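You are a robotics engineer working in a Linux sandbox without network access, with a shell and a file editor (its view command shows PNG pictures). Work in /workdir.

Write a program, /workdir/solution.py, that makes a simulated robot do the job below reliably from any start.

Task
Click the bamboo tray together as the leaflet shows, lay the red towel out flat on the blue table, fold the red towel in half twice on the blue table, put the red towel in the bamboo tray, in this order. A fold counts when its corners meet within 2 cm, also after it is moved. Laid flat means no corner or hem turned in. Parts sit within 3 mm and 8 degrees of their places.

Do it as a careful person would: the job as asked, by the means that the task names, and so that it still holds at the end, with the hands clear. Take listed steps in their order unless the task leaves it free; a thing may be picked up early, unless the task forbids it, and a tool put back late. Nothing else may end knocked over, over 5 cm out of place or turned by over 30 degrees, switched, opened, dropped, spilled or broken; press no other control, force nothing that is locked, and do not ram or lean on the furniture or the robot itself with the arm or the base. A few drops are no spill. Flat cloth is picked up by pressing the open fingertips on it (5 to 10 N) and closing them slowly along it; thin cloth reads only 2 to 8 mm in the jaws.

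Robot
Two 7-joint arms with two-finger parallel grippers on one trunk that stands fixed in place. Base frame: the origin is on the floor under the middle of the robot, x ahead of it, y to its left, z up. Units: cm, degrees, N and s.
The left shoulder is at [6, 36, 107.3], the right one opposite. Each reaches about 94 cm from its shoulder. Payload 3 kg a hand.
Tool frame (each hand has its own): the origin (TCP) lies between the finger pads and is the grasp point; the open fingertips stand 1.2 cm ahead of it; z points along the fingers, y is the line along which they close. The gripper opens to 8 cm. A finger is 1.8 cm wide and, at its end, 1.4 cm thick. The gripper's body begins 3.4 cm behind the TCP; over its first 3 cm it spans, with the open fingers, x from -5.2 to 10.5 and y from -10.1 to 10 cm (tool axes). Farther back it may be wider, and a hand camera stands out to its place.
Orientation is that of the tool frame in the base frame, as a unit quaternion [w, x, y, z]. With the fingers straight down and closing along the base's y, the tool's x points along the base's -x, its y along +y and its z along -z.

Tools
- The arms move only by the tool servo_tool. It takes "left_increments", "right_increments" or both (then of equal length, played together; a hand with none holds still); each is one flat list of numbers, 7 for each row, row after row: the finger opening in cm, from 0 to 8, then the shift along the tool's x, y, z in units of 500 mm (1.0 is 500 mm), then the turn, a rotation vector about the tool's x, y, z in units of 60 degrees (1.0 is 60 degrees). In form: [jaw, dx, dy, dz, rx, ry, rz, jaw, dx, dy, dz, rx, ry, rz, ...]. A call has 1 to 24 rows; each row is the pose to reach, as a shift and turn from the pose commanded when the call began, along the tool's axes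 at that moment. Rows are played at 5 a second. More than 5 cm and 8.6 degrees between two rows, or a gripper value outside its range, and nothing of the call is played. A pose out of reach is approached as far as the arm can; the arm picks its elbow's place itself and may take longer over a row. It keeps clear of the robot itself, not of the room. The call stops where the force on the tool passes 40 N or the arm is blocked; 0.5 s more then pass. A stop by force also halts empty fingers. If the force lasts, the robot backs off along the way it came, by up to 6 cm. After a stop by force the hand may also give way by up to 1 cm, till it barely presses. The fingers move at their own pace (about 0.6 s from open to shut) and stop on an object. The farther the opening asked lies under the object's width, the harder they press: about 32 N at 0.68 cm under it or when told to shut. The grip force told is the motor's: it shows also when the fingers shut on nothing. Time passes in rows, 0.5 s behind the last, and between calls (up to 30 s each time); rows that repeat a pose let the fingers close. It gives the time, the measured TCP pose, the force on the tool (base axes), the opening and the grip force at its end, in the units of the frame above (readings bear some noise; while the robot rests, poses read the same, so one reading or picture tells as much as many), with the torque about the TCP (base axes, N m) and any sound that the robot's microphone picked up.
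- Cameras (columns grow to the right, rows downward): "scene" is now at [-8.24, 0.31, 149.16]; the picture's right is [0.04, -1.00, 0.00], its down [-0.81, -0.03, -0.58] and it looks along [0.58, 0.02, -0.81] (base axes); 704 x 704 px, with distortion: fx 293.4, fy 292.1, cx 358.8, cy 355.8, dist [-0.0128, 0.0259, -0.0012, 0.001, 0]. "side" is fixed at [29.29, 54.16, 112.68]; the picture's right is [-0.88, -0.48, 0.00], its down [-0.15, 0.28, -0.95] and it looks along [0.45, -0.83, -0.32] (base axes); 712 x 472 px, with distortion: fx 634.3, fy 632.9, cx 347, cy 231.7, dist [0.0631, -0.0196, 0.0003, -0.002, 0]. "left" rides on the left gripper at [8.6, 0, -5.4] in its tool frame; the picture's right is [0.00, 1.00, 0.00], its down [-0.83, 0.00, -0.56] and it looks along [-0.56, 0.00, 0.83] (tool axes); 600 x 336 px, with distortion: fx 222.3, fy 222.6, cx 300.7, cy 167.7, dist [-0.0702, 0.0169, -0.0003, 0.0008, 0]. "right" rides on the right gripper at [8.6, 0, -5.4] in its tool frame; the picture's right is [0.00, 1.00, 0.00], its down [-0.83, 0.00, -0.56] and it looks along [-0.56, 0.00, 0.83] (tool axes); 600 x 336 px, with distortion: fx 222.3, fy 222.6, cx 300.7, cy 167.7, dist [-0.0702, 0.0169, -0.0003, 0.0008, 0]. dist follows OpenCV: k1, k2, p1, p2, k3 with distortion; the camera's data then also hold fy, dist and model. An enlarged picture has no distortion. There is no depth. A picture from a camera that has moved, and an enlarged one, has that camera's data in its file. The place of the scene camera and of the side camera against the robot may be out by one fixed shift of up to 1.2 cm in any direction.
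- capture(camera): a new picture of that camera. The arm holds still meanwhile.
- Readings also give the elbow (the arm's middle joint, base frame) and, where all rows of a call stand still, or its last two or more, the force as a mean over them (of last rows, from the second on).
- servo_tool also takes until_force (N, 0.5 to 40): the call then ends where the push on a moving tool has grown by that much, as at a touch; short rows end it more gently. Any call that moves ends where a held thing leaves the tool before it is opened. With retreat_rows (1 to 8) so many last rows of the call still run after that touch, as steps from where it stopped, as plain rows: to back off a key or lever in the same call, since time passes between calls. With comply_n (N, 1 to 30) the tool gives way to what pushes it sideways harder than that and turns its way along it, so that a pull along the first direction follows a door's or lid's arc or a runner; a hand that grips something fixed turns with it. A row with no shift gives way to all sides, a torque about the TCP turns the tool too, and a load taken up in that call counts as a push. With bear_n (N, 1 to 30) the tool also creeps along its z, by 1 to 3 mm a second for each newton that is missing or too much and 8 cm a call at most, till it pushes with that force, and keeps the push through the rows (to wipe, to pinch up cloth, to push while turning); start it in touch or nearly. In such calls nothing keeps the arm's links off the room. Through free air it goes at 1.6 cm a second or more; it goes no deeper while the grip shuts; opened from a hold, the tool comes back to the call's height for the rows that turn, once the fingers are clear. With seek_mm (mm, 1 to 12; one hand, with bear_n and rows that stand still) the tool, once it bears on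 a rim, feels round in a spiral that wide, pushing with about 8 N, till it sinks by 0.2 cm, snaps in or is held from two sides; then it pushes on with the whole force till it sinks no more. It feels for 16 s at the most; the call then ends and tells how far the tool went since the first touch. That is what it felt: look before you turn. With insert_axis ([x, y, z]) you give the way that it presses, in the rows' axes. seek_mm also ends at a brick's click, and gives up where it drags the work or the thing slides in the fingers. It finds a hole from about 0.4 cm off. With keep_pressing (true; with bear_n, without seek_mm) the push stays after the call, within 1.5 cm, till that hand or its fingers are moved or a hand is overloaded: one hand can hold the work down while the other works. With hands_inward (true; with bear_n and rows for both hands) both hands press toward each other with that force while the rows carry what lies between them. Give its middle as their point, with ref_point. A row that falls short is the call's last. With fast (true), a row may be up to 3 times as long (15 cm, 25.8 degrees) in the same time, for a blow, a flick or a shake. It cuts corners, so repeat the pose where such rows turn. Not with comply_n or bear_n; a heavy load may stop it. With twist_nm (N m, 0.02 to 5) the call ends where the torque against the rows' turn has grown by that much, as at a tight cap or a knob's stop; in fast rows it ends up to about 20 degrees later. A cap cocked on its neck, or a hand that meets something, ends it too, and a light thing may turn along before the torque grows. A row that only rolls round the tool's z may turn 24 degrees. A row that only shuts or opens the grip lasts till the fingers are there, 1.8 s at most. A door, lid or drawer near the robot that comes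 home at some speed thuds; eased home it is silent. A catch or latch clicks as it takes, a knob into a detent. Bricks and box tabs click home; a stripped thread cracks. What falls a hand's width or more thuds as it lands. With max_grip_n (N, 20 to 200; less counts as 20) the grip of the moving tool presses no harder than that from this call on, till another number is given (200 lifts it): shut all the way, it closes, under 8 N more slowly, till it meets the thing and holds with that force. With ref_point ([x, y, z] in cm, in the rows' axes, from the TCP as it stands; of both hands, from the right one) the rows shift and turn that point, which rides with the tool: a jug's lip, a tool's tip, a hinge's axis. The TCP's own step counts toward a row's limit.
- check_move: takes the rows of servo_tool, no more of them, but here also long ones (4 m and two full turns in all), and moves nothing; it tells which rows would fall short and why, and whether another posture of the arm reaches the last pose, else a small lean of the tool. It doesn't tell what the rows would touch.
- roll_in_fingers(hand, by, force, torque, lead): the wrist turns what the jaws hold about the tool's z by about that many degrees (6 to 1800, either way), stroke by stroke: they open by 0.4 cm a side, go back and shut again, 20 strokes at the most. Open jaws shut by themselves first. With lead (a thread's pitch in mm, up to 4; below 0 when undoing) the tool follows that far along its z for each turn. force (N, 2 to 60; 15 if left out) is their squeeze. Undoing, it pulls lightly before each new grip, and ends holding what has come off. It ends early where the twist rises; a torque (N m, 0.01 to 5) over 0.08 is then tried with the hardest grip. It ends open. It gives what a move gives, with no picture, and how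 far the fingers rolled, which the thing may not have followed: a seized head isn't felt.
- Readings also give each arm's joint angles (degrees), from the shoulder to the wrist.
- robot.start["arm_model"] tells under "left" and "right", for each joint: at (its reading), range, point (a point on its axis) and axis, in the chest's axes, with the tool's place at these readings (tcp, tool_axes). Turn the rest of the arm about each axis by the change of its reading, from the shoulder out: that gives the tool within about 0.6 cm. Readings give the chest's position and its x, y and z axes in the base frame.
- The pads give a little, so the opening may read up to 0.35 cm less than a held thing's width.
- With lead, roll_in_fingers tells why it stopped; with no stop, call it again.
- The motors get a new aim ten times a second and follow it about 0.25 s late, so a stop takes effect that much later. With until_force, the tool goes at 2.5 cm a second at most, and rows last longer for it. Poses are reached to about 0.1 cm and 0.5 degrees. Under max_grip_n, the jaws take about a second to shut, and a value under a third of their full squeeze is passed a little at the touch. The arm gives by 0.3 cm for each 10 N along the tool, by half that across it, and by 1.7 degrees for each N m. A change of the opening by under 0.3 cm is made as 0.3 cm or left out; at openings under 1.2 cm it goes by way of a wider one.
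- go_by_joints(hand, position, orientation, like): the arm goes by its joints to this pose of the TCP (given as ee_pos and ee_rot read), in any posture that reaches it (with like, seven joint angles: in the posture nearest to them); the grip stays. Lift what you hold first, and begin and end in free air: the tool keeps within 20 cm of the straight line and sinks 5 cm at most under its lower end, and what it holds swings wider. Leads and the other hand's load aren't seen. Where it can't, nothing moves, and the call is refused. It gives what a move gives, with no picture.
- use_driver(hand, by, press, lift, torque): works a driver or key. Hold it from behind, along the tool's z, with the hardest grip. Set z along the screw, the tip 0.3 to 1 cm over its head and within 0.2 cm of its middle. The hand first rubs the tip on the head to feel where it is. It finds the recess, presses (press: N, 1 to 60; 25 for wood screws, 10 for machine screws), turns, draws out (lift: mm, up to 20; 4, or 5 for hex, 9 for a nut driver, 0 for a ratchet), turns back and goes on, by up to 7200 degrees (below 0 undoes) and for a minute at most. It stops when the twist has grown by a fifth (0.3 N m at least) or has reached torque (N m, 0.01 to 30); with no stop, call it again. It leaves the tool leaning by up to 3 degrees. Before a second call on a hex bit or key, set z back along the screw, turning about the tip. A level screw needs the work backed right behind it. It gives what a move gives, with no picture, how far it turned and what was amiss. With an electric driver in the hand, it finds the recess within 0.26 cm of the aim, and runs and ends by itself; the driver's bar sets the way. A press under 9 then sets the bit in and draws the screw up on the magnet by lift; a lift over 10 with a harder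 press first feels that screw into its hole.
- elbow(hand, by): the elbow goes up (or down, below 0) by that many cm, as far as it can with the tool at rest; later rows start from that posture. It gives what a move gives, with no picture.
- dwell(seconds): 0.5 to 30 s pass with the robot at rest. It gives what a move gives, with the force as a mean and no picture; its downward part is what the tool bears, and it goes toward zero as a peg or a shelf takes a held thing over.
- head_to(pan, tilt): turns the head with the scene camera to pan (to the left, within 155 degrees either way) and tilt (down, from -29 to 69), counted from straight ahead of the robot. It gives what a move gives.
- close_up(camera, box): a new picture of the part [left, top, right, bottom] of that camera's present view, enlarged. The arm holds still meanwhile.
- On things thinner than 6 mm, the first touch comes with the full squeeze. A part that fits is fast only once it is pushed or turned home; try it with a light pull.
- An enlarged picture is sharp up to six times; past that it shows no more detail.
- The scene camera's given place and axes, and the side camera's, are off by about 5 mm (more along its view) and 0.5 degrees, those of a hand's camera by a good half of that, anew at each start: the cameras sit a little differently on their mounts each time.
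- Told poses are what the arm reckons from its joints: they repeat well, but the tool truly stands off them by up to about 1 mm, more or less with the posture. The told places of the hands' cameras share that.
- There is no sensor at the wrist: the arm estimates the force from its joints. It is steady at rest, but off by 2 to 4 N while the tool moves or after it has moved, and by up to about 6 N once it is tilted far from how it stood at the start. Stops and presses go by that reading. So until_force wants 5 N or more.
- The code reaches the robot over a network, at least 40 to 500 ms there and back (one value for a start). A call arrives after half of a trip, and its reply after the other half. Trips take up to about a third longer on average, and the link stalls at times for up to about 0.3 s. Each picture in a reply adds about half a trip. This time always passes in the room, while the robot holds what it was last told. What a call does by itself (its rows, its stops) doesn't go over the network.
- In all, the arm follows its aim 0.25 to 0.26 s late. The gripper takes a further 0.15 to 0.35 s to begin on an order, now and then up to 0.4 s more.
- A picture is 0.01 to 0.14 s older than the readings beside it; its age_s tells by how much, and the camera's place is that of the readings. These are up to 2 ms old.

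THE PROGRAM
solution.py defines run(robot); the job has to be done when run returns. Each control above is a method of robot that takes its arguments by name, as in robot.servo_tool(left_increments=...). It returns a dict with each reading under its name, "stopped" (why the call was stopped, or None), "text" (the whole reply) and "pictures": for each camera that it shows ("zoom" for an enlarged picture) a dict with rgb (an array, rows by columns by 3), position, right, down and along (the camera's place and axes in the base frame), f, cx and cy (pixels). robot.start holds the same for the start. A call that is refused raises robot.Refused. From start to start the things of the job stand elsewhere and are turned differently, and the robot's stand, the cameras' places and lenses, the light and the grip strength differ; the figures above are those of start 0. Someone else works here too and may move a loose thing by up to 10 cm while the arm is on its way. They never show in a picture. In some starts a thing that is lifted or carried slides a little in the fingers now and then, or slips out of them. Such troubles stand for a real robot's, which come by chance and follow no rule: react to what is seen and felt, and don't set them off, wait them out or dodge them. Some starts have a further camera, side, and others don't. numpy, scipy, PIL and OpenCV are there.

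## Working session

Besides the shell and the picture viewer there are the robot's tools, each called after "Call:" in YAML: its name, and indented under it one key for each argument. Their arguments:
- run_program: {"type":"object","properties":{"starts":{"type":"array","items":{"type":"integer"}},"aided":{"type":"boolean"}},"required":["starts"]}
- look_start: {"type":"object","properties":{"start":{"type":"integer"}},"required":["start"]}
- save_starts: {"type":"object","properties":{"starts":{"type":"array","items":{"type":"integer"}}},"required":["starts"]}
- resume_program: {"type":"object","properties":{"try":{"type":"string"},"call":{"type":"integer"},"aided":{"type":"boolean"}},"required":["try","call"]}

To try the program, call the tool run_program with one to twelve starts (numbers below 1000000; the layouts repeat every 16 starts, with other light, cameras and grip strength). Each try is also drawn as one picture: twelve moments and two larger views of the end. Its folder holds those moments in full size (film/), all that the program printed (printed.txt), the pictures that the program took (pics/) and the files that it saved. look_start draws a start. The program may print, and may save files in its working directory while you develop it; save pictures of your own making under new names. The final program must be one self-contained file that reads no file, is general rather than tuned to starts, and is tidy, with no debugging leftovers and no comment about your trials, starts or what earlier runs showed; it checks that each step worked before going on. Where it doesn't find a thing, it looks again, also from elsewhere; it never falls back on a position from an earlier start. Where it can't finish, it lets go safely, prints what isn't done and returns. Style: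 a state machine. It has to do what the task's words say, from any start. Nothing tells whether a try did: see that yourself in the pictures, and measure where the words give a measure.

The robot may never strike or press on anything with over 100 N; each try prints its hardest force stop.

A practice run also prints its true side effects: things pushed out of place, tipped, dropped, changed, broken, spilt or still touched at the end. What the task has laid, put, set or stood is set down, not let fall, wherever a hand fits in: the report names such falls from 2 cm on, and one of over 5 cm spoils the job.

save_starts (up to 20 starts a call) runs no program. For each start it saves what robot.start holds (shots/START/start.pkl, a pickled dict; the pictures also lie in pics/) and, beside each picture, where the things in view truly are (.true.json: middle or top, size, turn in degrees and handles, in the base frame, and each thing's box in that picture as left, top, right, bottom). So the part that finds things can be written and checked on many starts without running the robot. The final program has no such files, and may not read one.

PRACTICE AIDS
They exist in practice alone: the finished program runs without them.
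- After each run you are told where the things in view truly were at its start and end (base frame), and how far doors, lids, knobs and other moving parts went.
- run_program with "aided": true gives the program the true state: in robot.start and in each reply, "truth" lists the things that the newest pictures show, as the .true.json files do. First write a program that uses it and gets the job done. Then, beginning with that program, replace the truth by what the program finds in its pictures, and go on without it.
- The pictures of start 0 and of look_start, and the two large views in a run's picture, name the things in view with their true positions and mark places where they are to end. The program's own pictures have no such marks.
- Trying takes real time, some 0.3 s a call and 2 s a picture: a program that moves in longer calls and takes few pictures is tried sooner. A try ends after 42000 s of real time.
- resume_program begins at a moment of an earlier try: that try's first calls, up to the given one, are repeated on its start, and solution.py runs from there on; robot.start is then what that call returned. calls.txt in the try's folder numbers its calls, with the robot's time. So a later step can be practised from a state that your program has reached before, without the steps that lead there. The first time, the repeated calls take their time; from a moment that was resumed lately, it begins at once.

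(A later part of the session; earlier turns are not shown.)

```bash
cd /workdir; sed -n 280,330p src/i_towel.py; cat src/z_job.py; cat dev/devtools.py; cat dev/x1.py
```

```text
    def cheapest(self, options):
        """Of options (cost, holds in turn, ...), the cheapest whose holds the arms can reach; None if none is."""
        for option in sorted(options, key=lambda item: item[0])[:8]:
            cost, holds = option[:2]
            paths = {hand: self.arms.route(hand, raised(holds[0].pose(hand), 7), TOP + 16) + [hold.pose(hand) for hold in holds]
                     for hand in HANDS}
            log("   option", cost, holds[0])  #DEV
            if self.arms.can_follow(paths):
                self.in_vain += (holds[0],)
                return option

    def corner_points(self, side, along, across):
        """Points just inside both corners of a side."""
        a, b = self.towel.corners[[side, (side + 1) % 4]]
        edge = unit(b - a)
        return [a + along * edge + across * np.cross(Z, edge), b - along * edge + across * np.cross(Z, edge)]

    def lines(self):
        """Lines along and across the open towel: how much is lost in wrinkles, and two points near the ends."""
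        towel = self.towel
        for k, size in enumerate((LENGTH, WIDTH)):
            a, b, c, d = np.roll(towel.corners, -towel.first - k, 0)
            for share in (2.5 / (LENGTH + WIDTH - size), 0.5, 1 - 2.5 / (LENGTH + WIDTH - size)):
                start, way = a + (d - a) * share, unit(b + (c - b) * share - a - (d - a) * share)
                along = (towel.cloth - start)[np.abs((towel.cloth - start) @ np.cross(Z, way)) < 0.6] @ way
                yield size - np.ptp(along), [start + (along.min() + 2.2) * way, start + (along.max() - 2.2) * way]

    def smooth(self):
        """Pull the wrinkles out of the line that has most of them."""
        most = max(slack for slack, _ in self.lines())
        option = self.cheapest([(cost - 2 * slack, [hold, hold.at(span=hold.span + slack + 0.8)])
                                for slack, points in self.lines() if slack > max(0.4, most / 2)
                                for cost, hold in self.holds_at(points, ANY_WAY)])
        if option is None:
            return self.spread
        self.tugs += 1
        self.tug(*option[1])
        return self.judge_towel

    def drag(self):
        """Draw the open towel, by a side that leads, toward where it is folded."""
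        towel, options = self.towel, []
        middle, edges = towel.corners.mean(0), np.roll(towel.corners, -1, 0) - towel.corners
        wanted = [self.front + 20.5, np.clip(middle[1], self.middle - 1, self.middle + 9), TOP] - middle
        swing = wrap(90 - bearing(edges[towel.first] - edges[towel.first + 2]), 0, 180)
        for side, edge in enumerate(map(unit, edges)):
            ahead = max(0, wanted @ np.cross(edge, Z))
            way = ahead * np.cross(edge, Z) + np.clip(wanted @ edge, -ahead - 2, ahead + 2) * edge
            for cost, hold in self.holds_at(self.corner_points(side, 2.5, 2.2), ANY_WAY):
                goal = hold.at(*carry(shift(*(middle + way)) @ turn(Z, swing), hold.middle - middle), way=hold.way + swing)
                goal = easiest(goal.at(span=hold.span + 0.5))


# ---------------------------------------------------------------- the job

ATTEMPTS = 9                    # how often one step is tried


class Job(Assembly, Laundry):
    """The state machine: each state is a method that gives the next state, or None at the end."""

    calibrated = False

    def carry_on(self):
        """Go on with the first step that is not done yet."""
        if not self.calibrated:
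            return self.look_round
        if len(self.seated) < len(SITES):
            return self.find_parts
        return self.check_stowed if self.laid_in else self.clear_table

    def recover(self):
        """Put down what the hands hold and take them out of the way."""
        if len(self.seated) == len(SITES):
            self.put_towel_down()
        else:
            self.put_part_down()
            if self.loose and self.loose[0][0] == self.kind and self.arms.pose("right")[2, 3] < TOP + 30:
                return self.find_again
        self.arms.park(jaw=8.0)
        return self.carry_on

    def give_up(self):
        """Say what is left to do, and leave the work in a safe state."""
        steps = [f"click in the {kind}" for k, (kind, _) in enumerate(SITES) if k not in self.seated]
        steps += ["lay the towel flat", "fold it", "fold it again", "put it in the tray"][self.folds + bool(self.folds):]
        print("Not done: " + ", ".join(steps) + ".")
        try:
            self.recover()
            self.arms.park()
        except (Trouble, self.arms.robot.Refused) as trouble:
            print(f"The hands could not be taken clear: {trouble}")

    def work(self):
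        state, visits = self.carry_on, collections.Counter()
        while state:
            key = state.__name__, len(self.seated)
            visits[key] += state not in (self.carry_on, self.judge_towel, self.smooth)
            if state not in (self.carry_on, self.judge_towel): log("==", *key)  #DEV
            if V.over(self): return  #DEV
            if visits[key] > ATTEMPTS:
                return self.give_up()
            try:
                state = state()
            except (Trouble, self.arms.robot.Refused) as trouble:
                print(f"{state.__name__}: {trouble}")
                log("TROUBLE", trouble)  #DEV
                state = self.recover


def run(robot):
    Job(robot).work()
import builtins, pickle, os, traceback
np.set_printoptions(precision=2,suppress=True,linewidth=220)
LOGT=[0]
def log(*a):
    with open('log.txt','a') as f: builtins.print('%6.1f'%LOGT[0],*['%.2f'%x if isinstance(x,(float,np.floating)) else x for x in a],file=f)
def extra(r): return [l[:110] for l in r['text'].split('\n') if l and not l.startswith(('stops so far','left_','right_','t:','chest','head','left j','right j','truth'))]
def note(arms,plan,options):
    r=arms.reading; LOGT[0]=r['t']; e=extra(r)
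    bad=[(h,apart(arms.pose(h),rows[-1][1])) for h,rows in plan.items() if np.any(apart(arms.pose(h),rows[-1][1])>[.8,3])]
    expected=isinstance(options,dict) and ('until_force' in options or 'seek_mm' in options or 'bear_n' in options)
    if expected: e=[l for l in e if 'heard' in l or 'short' in l or 'left the' in l]; bad=[]
    if e or bad or options=='joints':
        log('     !',options,e,bad,[(h,r[h+'_ee_pos'],np.round(r[h+'_joint angles']).astype(int).tolist()) for h in (plan or HANDS)] if bad or options=='joints' else '')
TRUTH={}; NPIC=[0]
def keep(eyes,camera,view,r):
    LOGT[0]=eyes.arms.reading['t']; NPIC[0]+=1
    z=dict(r['pictures']['zoom']); z['rgb']=cv2.imencode('.jpg',z['rgb'],[1,95])[1]
    view.n=NPIC[0]; view.truth=r.get('truth',[])
    with open('views.pkl','ab') as f: pickle.dump(dict(n=NPIC[0],t=LOGT[0],camera=camera,pic=z,error=eyes.error[camera],tint=view.tint,truth=view.truth,pose={h:eyes.arms.pose(h) for h in HANDS},width={h:eyes.arms.width(h) for h in HANDS}),f)
DEVNAMES={'board':'back board','block':'name block','rail':'black side rail','tray':'bamboo tray'}
def versus(view,kind,pose):
    sh=TRAY if kind=='tray' else SHAPES[kind]; c=carry(pose,(sh.low+sh.high)/2+[0,0,.38*(kind=='tray')])
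    ts=[t for t in view.truth if t['name']==DEVNAMES[kind] and 'centre' in t]
    if not ts: return ''
    t=min(ts,key=lambda t:np.linalg.norm(t['centre']-c))
    return 'err %s yaw %.1f tilt %s/%.1f'%(pose[:3,:3].T@(c-t['centre']),wrap(bearing(pose[:,0])-t['yaw']-90*(kind in('rail','tray')),0,180),t['tilt'],np.degrees(np.arccos(np.clip(pose[2,2],-1,1))))
def true_towel(view):
    for t in view.truth:
        if t['name']=='red towel':
            C=np.array(t['own_corners']); g=[round(float(np.linalg.norm(C[i]-C[j])),1) for i in range(4) for j in range(i)]
            return C.ravel().round(1).tolist(),t['top_z'],t['lies_open'],*(['GAPS',g] if min(g)<5 else [])
    return ()
class V:
    press=10; loss=7.2; back=0.15; unpinch=1; along=3.0; across=3.6; skew=0.9; far=9.2; near=-6.3; peeks=True
    @staticmethod
    def peek(job,hand=None):
        if not V.peeks: return
        if hand: view=job.eyes.take(hand,(170,110,430,336))
        else: view=job.eyes.take('scene',(130,80,570,520))
        log('   peek',view.n,[tips(job.arms.pose(h)) for h in HANDS],*true_towel(view))
    @staticmethod
    def finish(job):
        x,y,_=spot(job.tray); view=job.eyes.scene((x-22,x+22),(y-22,y+22)); log('FINAL',view.n,spot(job.tray),*true_towel(view))
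    t0=None; cap=400
    @staticmethod
    def begin(job):
        if V.t0 is None: V.t0=LOGT[0]; log('CLOTH begins')
    @staticmethod
    def over(job):
        if V.t0 is not None and LOGT[0]>V.t0+V.cap: log('CAPPED'); return True
def run(robot):
    import time
    t=time.time(); h=int(np.asarray(robot.start['pictures']['scene']['rgb'],np.int64).sum())
    V.unpinch=int(h%3>0); V.skew=(0.9,1.8)[h//2%2]; log('variant',V.unpinch,V.skew)
    try: Job(robot).work()
    except Exception as e: log(traceback.format_exc()[-700:])
    log('END real',time.time()-t,'cpu',time.process_time())
```

```bash
cd /workdir/runs; for s in 273 274; do echo == $s; grep -n -B6 -A3 "do not get through" 030_start$s/log.txt | cut -c1-330 | head -60; done
```

```text
== 273
106- 258.6   slack [-0.5  -0.28 -0.28 -0.65 -0.93 -0.77] 0
107- 258.6 == fold 4
108- 258.6   crease Hold([54.19 17.89 74.95] way -8 span 31.6 (180, 180) lean [-19.   3. -19.   3.]) bow 0.51
109- 271.0   pinch [('left', array([70.33, 15.5 , 74.48]), 0.26), ('right', array([38.93, 20.33, 74.43]), 0.26)]
110- 271.0    peek 35 [array([70.33, 15.5 , 74.48]), array([38.93, 20.33, 74.43])] [32.1, -1.3, 74.1, 67.1, -7.4, 74.1, 75.4, 37.1, 74.1, 40.4, 43.5, 74.1] 75.80 0.94
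111- 273.8      ! {} [] [('right', array([0.87, 0.39]))] [('left', [70.14, 15.62, 100.91], [17, 17, 1, 111, -5, 34, 13]), ('right', [38.61, 20.24, 100.81], [50, 19, 15, 104, -29, 56, 89])]
112: 273.8 TROUBLE the hands do not get through with the towel
113- 273.8 == recover 4
114- 293.1   elbow left [-4.62, 23.7, 135.59] [-42.0, -43.7, 14.7, 155.1, 10.8, 67.9, -35.5]
115- 295.4      ! joints [] [] [('left', [34.97, 50.02, 108.02], [7, -48, -28, 154, -22, 71, -6]), ('right', [35.15, -49.94, 107.89], [5, -47, -27, 154, -20, 70, -7])]
== 274
107- 252.3   slack [-0.37 -0.11 -0.1  -0.6  -1.1  -0.61] 0
108- 252.3 == fold 4
109- 252.3   crease Hold([64.45 24.41 74.95] way 2 span 31.5 (180, 180) lean [-19.   0. -19.   0.]) bow 0.56
110- 267.4   pinch [('left', array([80.8 , 24.77, 74.5 ]), 0.29), ('right', array([49.2 , 24.25, 74.49]), 0.29)]
111- 267.4    peek 35 [array([80.8 , 24.77, 74.5 ]), array([49.2 , 24.25, 74.49])] [45.8, 1.8, 74.1, 81.4, 1.5, 74.1, 82.0, 47.0, 74.1, 46.4, 47.3, 74.1] 75.90 0.94
112- 270.3      ! {} [] [('right', array([0.92, 0.85]))] [('left', [80.58, 24.91, 100.86], [-2, 32, 14, 90, -14, 42, 18]), ('right', [48.89, 24.23, 100.75], [37, 36, 27, 83, -38, 60, 76])]
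113: 270.3 TROUBLE the hands do not get through with the towel
114- 270.3 == recover 4
115- 274.3      ! {} ['left hand out of reach, approached as far as the arm can: row 7 (row 7: the arm would meet the other arm; shor'] [('left', array([21.99,  0.33])), ('right', array([22.59,  0.42]))] [('left', [80.71, 19.22, 109.54], [-6, 60, 58, 36, -47, 98, 25]), ('right', [48.95, 17.93, 110.36], [25, 29, 35, 78, -16, 78, 
116- 294.4   elbow left [-11.43, 59.39, 121.9] [-139.2, 72.3, 129.6, 150.8, -47.1, 91.7, 18.8]
--
140- 338.9     check left hand would fall short: row 4, 5, 6, 7, 8, 9, 10, 11 (row 4: the arm would meet the other arm; short by 3.7 cm and 62.0 degrees; another posture of the arm reaches the last pose)
141- 338.9    option 7.25 Hold([44.86 14.03 75.01] way 83 span 11.1 (0, 180) lean [  2.  20.  -2. -20.])
142- 338.9   hold Hold([44.86 14.03 75.01] way 83 span 11.1 (0, 180) lean [  2.  20.  -2. -20.]) trailing None
143- 349.4   pinch [('left', array([45.66, 19.19, 74.52]), 0.25), ('right', array([44.39,  9.02, 74.49]), 0.34)]
144- 349.4    peek 42 [array([45.66, 19.19, 74.52]), array([44.39,  9.02, 74.49])] [41.7, 14.2, 74.1, 75.6, 15.4, 74.1, 76.5, 15.8, 74.3, 43.3, 18.4, 74.1] 78.30 0.24 GAPS [33.9, 34.8, 1.0, 4.5, 32.4, 33.3]
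145- 353.5      ! {} ['left hand out of reach, approached as far as the arm can: row 16 (row 16: the arm would meet the other arm; sh'] [('left', array([12.36,  6.04])), ('right', array([11.16,  2.92]))] [('left', [55.89, 11.49, 113.97], [74, -3, -49, 111, 4, 69, -73]), ('right', [55.05, 0.75, 115.01], [22, 6, 14, 101, 6, 68, -4
146: 353.5 TROUBLE the hands do not get through with the towel
147- 353.5 == recover 4
148- 371.1 == clear_table 4
149- 371.1   tray in view 43 1.55 [-0.06  0.16  0.02] err [-0.07  0.13 -0.07] yaw -0.6 tilt 0/0.0
--
191-right hand would fall short: row 6, 7 (row 6: the arm would meet the other arm; short by 6.2 cm and 1.0 degrees; another posture of the arm reaches the last pose)
192- 496.0     check left hand would fall short: row 7 (row 7: the arm would meet the other arm; short by 2.3 cm and 3.0 degrees; another posture of the arm reaches the last pose)
193-right hand would fall short: row 5, 6, 7 (row 5: the arm would meet the other arm; short by 2.5 cm and 0.0 degrees; another posture of the arm reaches the last pose)
194- 496.0     check right hand would fall short: row 6 (row 6: the arm would meet the other arm; short by 1.8 cm and 0.0 degrees; another posture of the arm reaches the last pose)
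195- 496.0   lay Hold([59.15 -8.   75.01] way 0 span 28.6 (0, 180) lean [-20.  -0. -20.   0.])
196- 503.0      ! {} ['right hand out of reach, approached as far as the arm can: row 18 (row 18: the arm would meet the other arm; s'] [('right', array([1.84, 0.72]))] [('left', [73.1, 42.08, 124.5], [-63, 62, 109, 83, -73, 93, -153]), ('right', [44.22, 39.28, 124.46], [63, 31, 0, 72, 11, 24, 54])]
197: 503.0 TROUBLE the hands do not get through with the towel
198- 503.0 == recover 4
199- 505.9      ! {} ['right hand out of reach, approached as far as the arm can: row 3 (row 3: the arm would meet the other arm; sho'] [('left', array([38.65, 11.4 ])), ('right', array([38.07, 36.64]))] [('left', [73.28, 42.04, 124.65], [-40, 84, 137, 71, -109, 126, -156]), ('right', [44.35, 39.53, 124.46], [64, 43, -2, 42, 6, 
200- 535.2   elbow left [-12.01, 57.6, 123.89] [-142.6, 68.6, 131.3, 151.2, -44.5, 88.6, 15.8]
```

```bash
cd /workdir/runs; for s in 273 274 275 276 278 279 280 282 283 285; do echo == $s; awk '/CLOTH begins/{f=1} f' 030_start$s/log.txt | grep -E "TROUBLE|  ! |== (spread|fold|drag|smooth|draw|stow)|  hold |  lay |  pinch|  towel|stretched|gave|CAPPED" | grep -v "! joints" | sed -E "s/array//g; s/hand out of reach, approached as far as the arm can/OOR/" | cut -c1-210 | head -34; done | head -190
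```

```text
== 273
 258.6   towel 34 1.03 [49.57 35.51 49.49 35.02] [2.81 0.38 1.94 2.5 ] 0.97
 258.6 == fold 4
 271.0   pinch [('left', ([70.33, 15.5 , 74.48]), 0.26), ('right', ([38.93, 20.33, 74.43]), 0.26)]
 273.8      ! {} [] [('right', ([0.87, 0.39]))] [('left', [70.14, 15.62, 100.91], [17, 17, 1, 111, -5, 34, 13]), ('right', [38.61, 20.24, 100.81], [50, 19, 15, 104, -29, 56, 89])]
 273.8 TROUBLE the hands do not get through with the towel
 295.4   towel 37 0.23 [10.69 33.53 10.99 34.74] [1.   1.12 4.88 5.88] 0.67
 295.4 == spread 4
 303.9   hold Hold([47.64  2.87 74.7 ] way 166 span 30.8 (0, 180) lean [-0.  0.  0. -0.]) trailing None
 321.8   pinch [('left', ([32.84,  6.45, 74.77]), 0.74), ('right', ([62.6 , -0.86, 74.66]), 0.37)]
 328.3   stretched 31.47 0.41 0.30
 328.3   lay Hold([47.23 34.5  75.  ] way 0 span 31.0 (0, 180) lean [ -0.   0.   0. -21.])
 352.3   towel 42 0.61 [34.91 31.31 25.75 36.52] [ 4.88  0.88  6.   14.38] 3.00
 352.3 == spread 4
 352.3   hold Hold([52.58 12.8  75.01] way 18 span 25.3 (0, 180) lean [ 10.   3. -19.  -6.]) trailing 1
 366.3   pinch [('left', ([64.65, 16.5 , 74.32]), 0.22), ('right', ([40.97,  9.1 , 74.45]), 0.22)]
 373.7   stretched 28.43 0.22 0.22
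 373.7   lay Hold([49.03 -5.5  74.85] way 0 span 27.9 (0, 180) lean [  0.   0. -10.   0.])
 405.1   towel 46 0.92 [46.1  37.28 42.25 34.82] [2.38 0.88 1.69 0.62] 1.89
 405.1 == spread 4
 405.1   hold Hold([50.31 -4.15 74.85] way 2 span 31.3 (0, 180) lean [  0.   0. -10.  -0.]) trailing 3
 422.2   pinch [('left', ([66.1 , -3.65, 74.2 ]), 0.37), ('right', ([34.81, -4.78, 74.35]), 0.3)]
 429.0   stretched 32.18 0.37 0.30
 429.0   lay Hold([49.03 -5.5  74.85] way 0 span 31.7 (0, 180) lean [  0.   0. -10.   0.])
 457.0   towel 50 0.86 [46.57 36.94 37.02 34.44] [0.69 5.62 3.75 0.12] 1.36
 457.0 == spread 4
 457.0   hold Hold([48.84 -5.29 74.7 ] way 6 span 30.9 (0, 180) lean [ 0.  0. -0. -0.]) trailing 3
 473.9   pinch [('left', ([64.47, -4.1 , 74.45]), 0.3), ('right', ([33.49, -6.76, 74.27]), 0.33)]
 480.5   stretched 32.23 0.30 0.33
 480.5   lay Hold([49.03 -5.5  74.85] way 0 span 31.7 (0, 180) lean [  0.   0. -10.   0.])
 509.2   towel 54 0.80 [44.78 37.14 31.25 34.65] [ 1.75  4.25 14.62  0.81] 0.85
 509.2 == spread 4
 509.2   hold Hold([49.01 -5.04 74.7 ] way 5 span 31.1 (0, 180) lean [ 0.  0. -0. -0.]) trailing 3
 522.5   pinch [('left', ([64.69, -3.74, 74.38]), 0.22), ('right', ([33.6 , -6.42, 74.32]), 0.26)]
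 529.6   stretched 33.92 0.22 0.26
== 274
 252.3   towel 34 1.03 [49.76 35.5  49.5  34.75] [2.12 0.44 1.   3.81] 1.00
 252.3 == fold 4
 267.4   pinch [('left', ([80.8 , 24.77, 74.5 ]), 0.29), ('right', ([49.2 , 24.25, 74.49]), 0.29)]
 270.3      ! {} [] [('right', ([0.92, 0.85]))] [('left', [80.58, 24.91, 100.86], [-2, 32, 14, 90, -14, 42, 18]), ('right', [48.89, 24.23, 100.75], [37, 36, 27, 83, -38, 60, 76])]
 270.3 TROUBLE the hands do not get through with the towel
 274.3      ! {} ['left OOR: row 7 (row 7: the arm would meet the other arm; shor'] [('left', ([21.99,  0.33])), ('right', ([22.59,  0.42]))] [('left', [80.71, 19.22, 109.54], [-6, 60, 58, 36, -47, 98, 25]), ('
 300.5   towel 37 0.25 [14.39 36.17  9.25 34.03] [8.25 3.   1.75 5.  ] 1.13
 300.5 == spread 4
 307.6   hold Hold([59.89 10.92 75.01] way 6 span 33.4 (0, 180) lean [-10.  -1. -20.  -2.]) trailing None
 317.2      ! {'bear_n': 12} ['stopped in row 5 (left hand): the held thing left the tool; the commanded pose is now the measured one'] [] 
 317.2 TROUBLE what the hand held has slipped out of it
 331.7   towel 40 0.25 [14.18 35.86  9.26 33.06] [4.19 2.62 2.38 1.75] 0.85
 331.7 == spread 4
 338.9   hold Hold([44.86 14.03 75.01] way 83 span 11.1 (0, 180) lean [  2.  20.  -2. -20.]) trailing None
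 349.4   pinch [('left', ([45.66, 19.19, 74.52]), 0.25), ('right', ([44.39,  9.02, 74.49]), 0.34)]
 353.5      ! {} ['left OOR: row 16 (row 16: the arm would meet the other arm; sh'] [('left', ([12.36,  6.04])), ('right', ([11.16,  2.92]))] [('left', [55.89, 11.49, 113.97], [74, -3, -49, 111, 4, 69, -73]), (
 353.5 TROUBLE the hands do not get through with the towel
 371.1   towel 44 0.19 [17.83 13.98 20.55 16.77] [ 4.19 12.5   1.88  5.31] 1.52
 371.1 == spread 4
 378.4   hold Hold([68.03 12.1  75.01] way 95 span 17.6 (0, 180) lean [ -1.  10.   2. -20.]) trailing None
 390.7   pinch [('left', ([67.31, 20.64, 74.51]), 1.12), ('right', ([68.93,  3.92, 74.48]), 0.29)]
 403.5   stretched 36.45 1.08 0.29
 409.5   stretched 43.29 1.08 0.29
 409.5   lay Hold([46.95 13.53 74.7 ] way 90 span 42.8 (0, 180) lean [ 0.  0. -0. -0.])
 426.9   towel 49 0.63 [42.04 21.95 48.31 22.01] [14.31 14.06  1.75  3.  ] 0.91
 426.9 == spread 4
 426.9   hold Hold([62.11 12.31 74.7 ] way 87 span 42.3 (0, 180) lean [ 0.  0. -0. -0.]) trailing None
 441.1   pinch [('left', ([63.21, 33.35, 74.19]), 0.29), ('right', ([61.33, -8.72, 74.19]), 0.34)]
 448.6   stretched 36.48 0.27 0.29
 454.8   stretched 43.92 0.27 0.29
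 454.8   lay Hold([46.95 13.53 74.7 ] way 90 span 43.4 (0, 180) lean [ 0.  0. -0. -0.])
 470.9   towel 53 0.83 [48.54 29.49 43.27 28.54] [ 0.19  0.31 12.    3.12] 0.72
 470.9 == spread 4
 470.9   hold Hold([59.12 -4.8  75.01] way 7 span 23.5 (0, 180) lean [-10.  -1. -20.  -3.]) trailing None
== 275
 387.6   towel 48 0.94 [49.33 34.66 43.88 35.53] [2.06 0.62 3.62 2.19] 1.39
 387.6 == spread 4
 387.6   hold Hold([69.06 16.91 75.01] way 11 span 28.7 (0, 180) lean [-20.  -4. -20.  -4.]) trailing None
 401.1   pinch [('left', ([83.72, 19.73, 74.44]), 0.22), ('right', ([55.61, 14.27, 74.44]), 0.21)]
 406.5      ! {} [] [('left', ([0.87, 0.82]))] [('left', [72.89, 5.97, 124.11], [19, 10, 6, 96, -4, 32, -142]), ('right', [44.72, -0.33, 124.12], [60, -28, -12, 146, 30, 0, 4])]
 406.5 TROUBLE the hands do not get through with the towel
 410.1      ! {} ['left OOR: row 7 (row 7: the arm is stretched; short by 0.1 cm '] [('left', ([36.68,  8.62])), ('right', ([36.86,  7.96]))] [('left', [73.43, 5.76, 124.37], [22, 43, 6, 30, -5, 98, -144]), ('r
 438.2   towel 51 0.33 [17.15 33.34 15.1  33.61] [0.   2.25 5.94 4.5 ] 0.90
 438.2 == spread 4
 448.1   hold Hold([43.55  8.78 75.01] way 95 span 14.3 (0, 180) lean [ -2.  20.   2. -20.]) trailing None
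 467.4   pinch [('left', ([43.09, 15.68, 74.44]), 0.63), ('right', ([44.34,  1.98, 74.49]), 0.48)]
 476.4   stretched 15.08 0.62 0.34
 476.4   lay Hold([57.41 29.5  75.  ] way 0 span 14.6 (0, 180) lean [ -0.   0.   0. -21.])
 492.2      ! {} ['right OOR: row 3 (row 3: the arm would meet the other arm; sho'] [('left', ([2.76, 0.28])), ('right', ([3.37, 1.18]))] [('left', [64.69, 30.82, 78.62], [-60, 77, 72, 111, -84, 69, -132]), ('r
 492.2 TROUBLE the hands do not get through with the towel
 498.4      ! {} ['right OOR: row 2 (row 2: the arm would meet the other arm; sho'] [('left', ([3.93, 0.26])), ('right', ([6.25, 0.11]))] [('left', [64.66, 31.02, 86.48], [-64, 81, 85, 113, -84, 82, -132]), ('r
 511.1   towel 56 0.36 [31.   19.25 31.08 16.75] [10.81  8.12  5.81  6.94] 0.85
 511.1 == spread 4
 520.5   hold Hold([66.34 17.65 74.7 ] way 93 span 28.5 (0, 180) lean [-0.  0.  0. -0.]) trailing None
 539.6   pinch [('left', ([65.67, 31.85, 74.33]), 0.5), ('right', ([67.25,  3.5 , 74.28]), 0.49)]
 546.9   stretched 30.06 0.29 0.20
 546.9   lay Hold([57.41 -5.5  75.01] way 0 span 29.6 (0, 180) lean [-20.  -0. -20.   0.])
 576.7   towel 61 0.71 [36.92 34.   30.98 34.73] [1.12 2.19 0.94 1.12] 0.87
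 576.7 == spread 4
 576.7   hold Hold([74.56  8.56 74.85] way 83 span 25.0 (0, 180) lean [  0.   0.  -1. -10.]) trailing 3
 596.5   pinch [('left', ([76.21, 20.94, 74.17]), 0.22), ('right', ([73.2 , -3.65, 74.43]), 0.43)]
 603.8   stretched 26.26 0.22 0.42
 603.8   lay Hold([59.21 -5.5  75.01] way 0 span 25.8 (0, 180) lean [-20.  -0. -20.   0.])
 637.1   towel 65 0.64 [30.91 30.25 32.   35.26] [0.81 4.25 4.69 2.69] 1.31
 637.1 == spread 4
 637.1   hold Hold([57.49 18.65 74.85] way 2 span 29.3 (0, 180) lean [  0.   0. -10.  -0.]) trailing 3
 656.2   pinch [('left', ([72.26, 19.06, 74.18]), 0.22), ('right', ([43.09, 18.46, 74.42]), 0.49)]
 664.2   stretched 32.04 0.22 0.21
 664.2   lay Hold([59.21 34.5  75.  ] way 0 span 31.5 (0, 180) lean [ -0.   0.   0. -21.])
== 276
 299.4   towel 34 0.23 [19.79 20.4  16.82 15.77] [ 4.88  1.5  12.25 14.94] 0.80
 299.4 == spread 4
 307.2   hold Hold([52.19 20.21 75.01] way 85 span 16.3 (0, 180) lean [  1.  10.  -2. -20.]) trailing None
 325.1   pinch [('left', ([52.95, 28.19, 74.39]), 0.62), ('right', ([51.67, 12.44, 74.73]), 0.3)]
 336.4   stretched 29.07 0.51 0.30
 336.4   lay Hold([52.17 34.5  75.  ] way 0 span 28.6 (0, 180) lean [ -0.   0.   0. -21.])
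 357.6   towel 39 0.71 [36.99 34.17 29.88 34.11] [5.94 2.44 3.38 6.  ] 2.51
 357.6 == spread 4
 357.6   hold Hold([57.12  9.33 75.01] way 17 span 28.2 (0, 180) lean [ 10.   3. -19.  -6.]) trailing 1
 376.3   pinch [('left', ([70.58, 13.15, 74.34]), 0.27), ('right', ([44.12,  5.44, 74.47]), 0.41)]
 383.3   stretched 28.36 0.27 0.24
 383.3   lay Hold([53.97 -5.5  75.01] way 0 span 27.9 (0, 180) lean [-10.  -0. -20.   0.])
 422.1   towel 43 0.98 [48.51 34.25 47.77 34.76] [1.12 2.19 4.06 1.31] 0.52
 422.1 == drag 4
 438.8   towel 44 0.99 [48.5  34.25 48.76 35.  ] [0.06 1.69 1.31 1.69] 0.62
 438.8 == smooth 4
 454.4   towel 45 0.98 [48.75 33.   48.52 34.5 ] [1.31 2.94 4.5  1.06] 0.44
 454.4 == smooth 4
 466.8      ! {} [] [('left', ([0.85, 0.29]))] [('left', [39.79, -10.52, 82.81], [45, 26, 9, 125, -51, 26, 100]), ('right', [71.54, -10.13, 82.83], [8, 46, 16, 88, -17, 48, 30])]
 470.4   towel 46 0.99 [49.   33.75 49.01 34.5 ] [1.12 2.44 1.62 1.  ] 0.59
 470.4 == fold 4
 489.8   pinch [('left', ([71.37, 11.44, 74.47]), 0.46), ('right', ([40.17, 10.98, 74.44]), 0.27)]
 494.2      ! {} [] [('left', ([0.81, 0.6 ]))] [('left', [70.81, 11.66, 86.88], [39, 35, -18, 108, 6, 21, 21]), ('right', [39.64, 10.99, 87.09], [-70, -32, 129, 128, 20, 23, 46])]
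 498.1   towel 48 0.93 [44.75 34.75 44.5  34.5 ] [1.06 1.44 5.75 4.69] 0.59
 498.1 == smooth 4
 512.3   towel 49 0.93 [44.75 34.75 44.5  34.5 ] [1.44 2.19 5.75 4.69] 0.59
 512.3 == smooth 4
 527.6   towel 50 0.99 [46.51 34.78 48.76 35.01] [2.06 1.44 3.88 2.  ] 0.52
 527.6 == spread 4
 527.6   hold Hold([56.85 31.78 75.01] way 1 span 29.0 (0, 180) lean [  0.   0. -20.  -0.]) trailing 3
 547.2   pinch [('left', ([71.47, 32.11, 74.19]), 0.27), ('right', ([42.94, 31.62, 74.48]), 0.51)]
 554.5   stretched 29.28 0.27 0.24
 554.5   lay Hold([53.97 29.5  75.  ] way 0 span 28.8 (0, 180) lean [ -0.   0.   0. -21.])
 558.8      ! {} ['left OOR: row 9 (row 9: joint 1 at its end (1 is at the should'] [('left', ([ 7.14, 13.38])), ('right', ([5.82, 6.43]))] [('left', [67.7, -12.67, 124.48], [164, -54, -92, 81, -79, 53, -107]),
== 278
 392.2   towel 48 0.23 [19.29 20.35 17.02 16.01] [ 7.44  1.94 12.   13.94] 0.46
 392.2 == spread 4
 398.9   hold Hold([57.09 15.38 75.01] way 86 span 16.5 (0, 180) lean [  1.  10.  -1. -20.]) trailing None
 416.9   pinch [('left', ([57.7 , 23.53, 74.35]), 0.39), ('right', ([56.7 ,  7.46, 74.65]), 0.39)]
 429.3      ! {'until_force': 5} ['stopped in row 7 (left hand): the held thing left the tool; the commanded pose is now the measured one'] [] 
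 429.3   gave [0.0, 0.36]
 430.9   stretched 36.47 0.00 0.36
 433.5   stretched 35.91 0.00 0.36
 433.5   lay Hold([46.92 13.51 74.7 ] way 90 span 35.4 (0, 180) lean [ 0.  0. -0. -0.])
 457.5   towel 53 0.39 [18.6  26.08 25.7  30.87] [ 0.75 28.94  4.81  5.06] 0.40
 457.5 == spread 4
 465.6   hold Hold([59.47  1.98 75.01] way 10 span 23.9 (0, 180) lean [  0.   0. -20.  -3.]) trailing None
 483.0   pinch [('left', ([71.33,  3.86, 74.5 ]), 0.27), ('right', ([48.  ,  0.11, 74.66]), 0.54)]
 490.1   stretched 25.24 0.27 0.27
 490.1   lay Hold([57.32 34.5  75.  ] way 0 span 24.7 (0, 180) lean [ -0.   0.   0. -21.])
 507.9   towel 58 0.74 [35.42 28.79 38.08 34.77] [7.88 8.06 2.62 5.25] 1.27
 507.9 == spread 4
 507.9   hold Hold([67.33 18.24 74.7 ] way 86 span 32.1 (0, 180) lean [ 0.  0. -0. -0.]) trailing 1
 525.6   pinch [('left', ([68.51, 34.3 , 74.25]), 0.48), ('right', ([66.4 ,  2.32, 74.3 ]), 0.27)]
 532.3   stretched 33.13 0.24 0.27
 532.3   lay Hold([59.12 -8.   75.01] way 0 span 32.6 (0, 180) lean [-20.  -0. -20.   0.])
 557.9      ! {'fast': True} ['right OOR: row 2 (row 2: joint 5, 6 at its end (1 is at the sh'] [('left', ([ 66.68, 163.79])), ('right', ([38.29, 19.35]))] [('left', [70.92, -5.17, 97.41], [-10, 65, 74, 78, -79
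 564.5      ! {} ['right OOR: row 1 (row 1: joint 5, 6 at its end (1 is at the sh'] [('right', ([36.22, 18.54]))] [('right', [41.76, -16.2, 96.87], [67, 3, -30, 130, 163, -33, -130])]
 565.4      ! {} ['right OOR: row 1 (row 1: joint 5, 6 at its end (1 is at the sh'] [('right', ([4.87, 0.47]))] [('right', [41.74, -16.26, 97.13], [68, 2, -30, 131, 162, -33, -129])]
 579.2   towel 62 0.88 [35.04 41.58 34.03 44.78] [3.56 3.62 8.62 1.62] 1.86
 579.2 == spread 4
 579.2   hold Hold([43.89  2.68 74.7 ] way 93 span 29.0 (0, 180) lean [-0.  0.  0. -0.]) trailing 3
 594.5   pinch [('left', ([43.26, 17.2 , 74.18]), 0.24), ('right', ([ 44.73, -11.76,  74.26]), 0.03)]
 603.2   pinch [('right', ([ 46.06, -10.5 ,  74.24]), 0.21)]
 609.6   stretched 28.20 0.24 0.21
 609.6   lay Hold([59.12 34.5  75.  ] way 0 span 27.7 (0, 180) lean [ -0.   0.   0. -21.])
 632.1   towel 66 0.88 [39.93 34.18 43.37 33.5 ] [3.12 7.62 4.25 6.31] 0.66
 632.1 == spread 4
 632.1   hold Hold([56.29  1.83 75.01] way 174 span 28.2 (0, 180) lean [-20.   2. -10.   1.]) trailing 1
== 279
 255.1   towel 34 0.23 [19.54 20.37 17.06 15.76] [ 6.    1.88 12.94 13.44] 0.61
 255.1 == spread 4
 261.3   hold Hold([51.85 15.26 75.01] way 86 span 16.3 (0, 180) lean [  1.  10.  -1. -20.]) trailing None
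 273.4   pinch [('left', ([52.51, 23.14, 74.33]), 0.39), ('right', ([51.49,  7.41, 74.68]), 0.34)]
 283.8   stretched 29.14 0.39 0.34
 283.8   lay Hold([52.33 34.5  75.  ] way 0 span 28.6 (0, 180) lean [ -0.   0.   0. -21.])
 304.4   towel 39 0.70 [35.76 34.79 30.1  33.42] [8.75 2.31 2.75 6.06] 2.06
 304.4 == spread 4
 304.4   hold Hold([57.79 10.17 74.85] way 18 span 28.8 (0, 180) lean [ 0.  0. -9. -3.]) trailing 1
 320.0   pinch [('left', ([71.63, 14.59, 74.12]), 0.21), ('right', ([44.55,  5.87, 74.33]), 0.29)]
 326.2   stretched 29.56 0.21 0.26
 326.2   lay Hold([54.13 -5.5  75.01] way 0 span 29.1 (0, 180) lean [-10.  -0. -20.   0.])
 358.1   towel 43 0.94 [46.5  34.53 44.26 35.01] [0.5  1.06 6.62 3.19] 0.57
 358.1 == smooth 4
```

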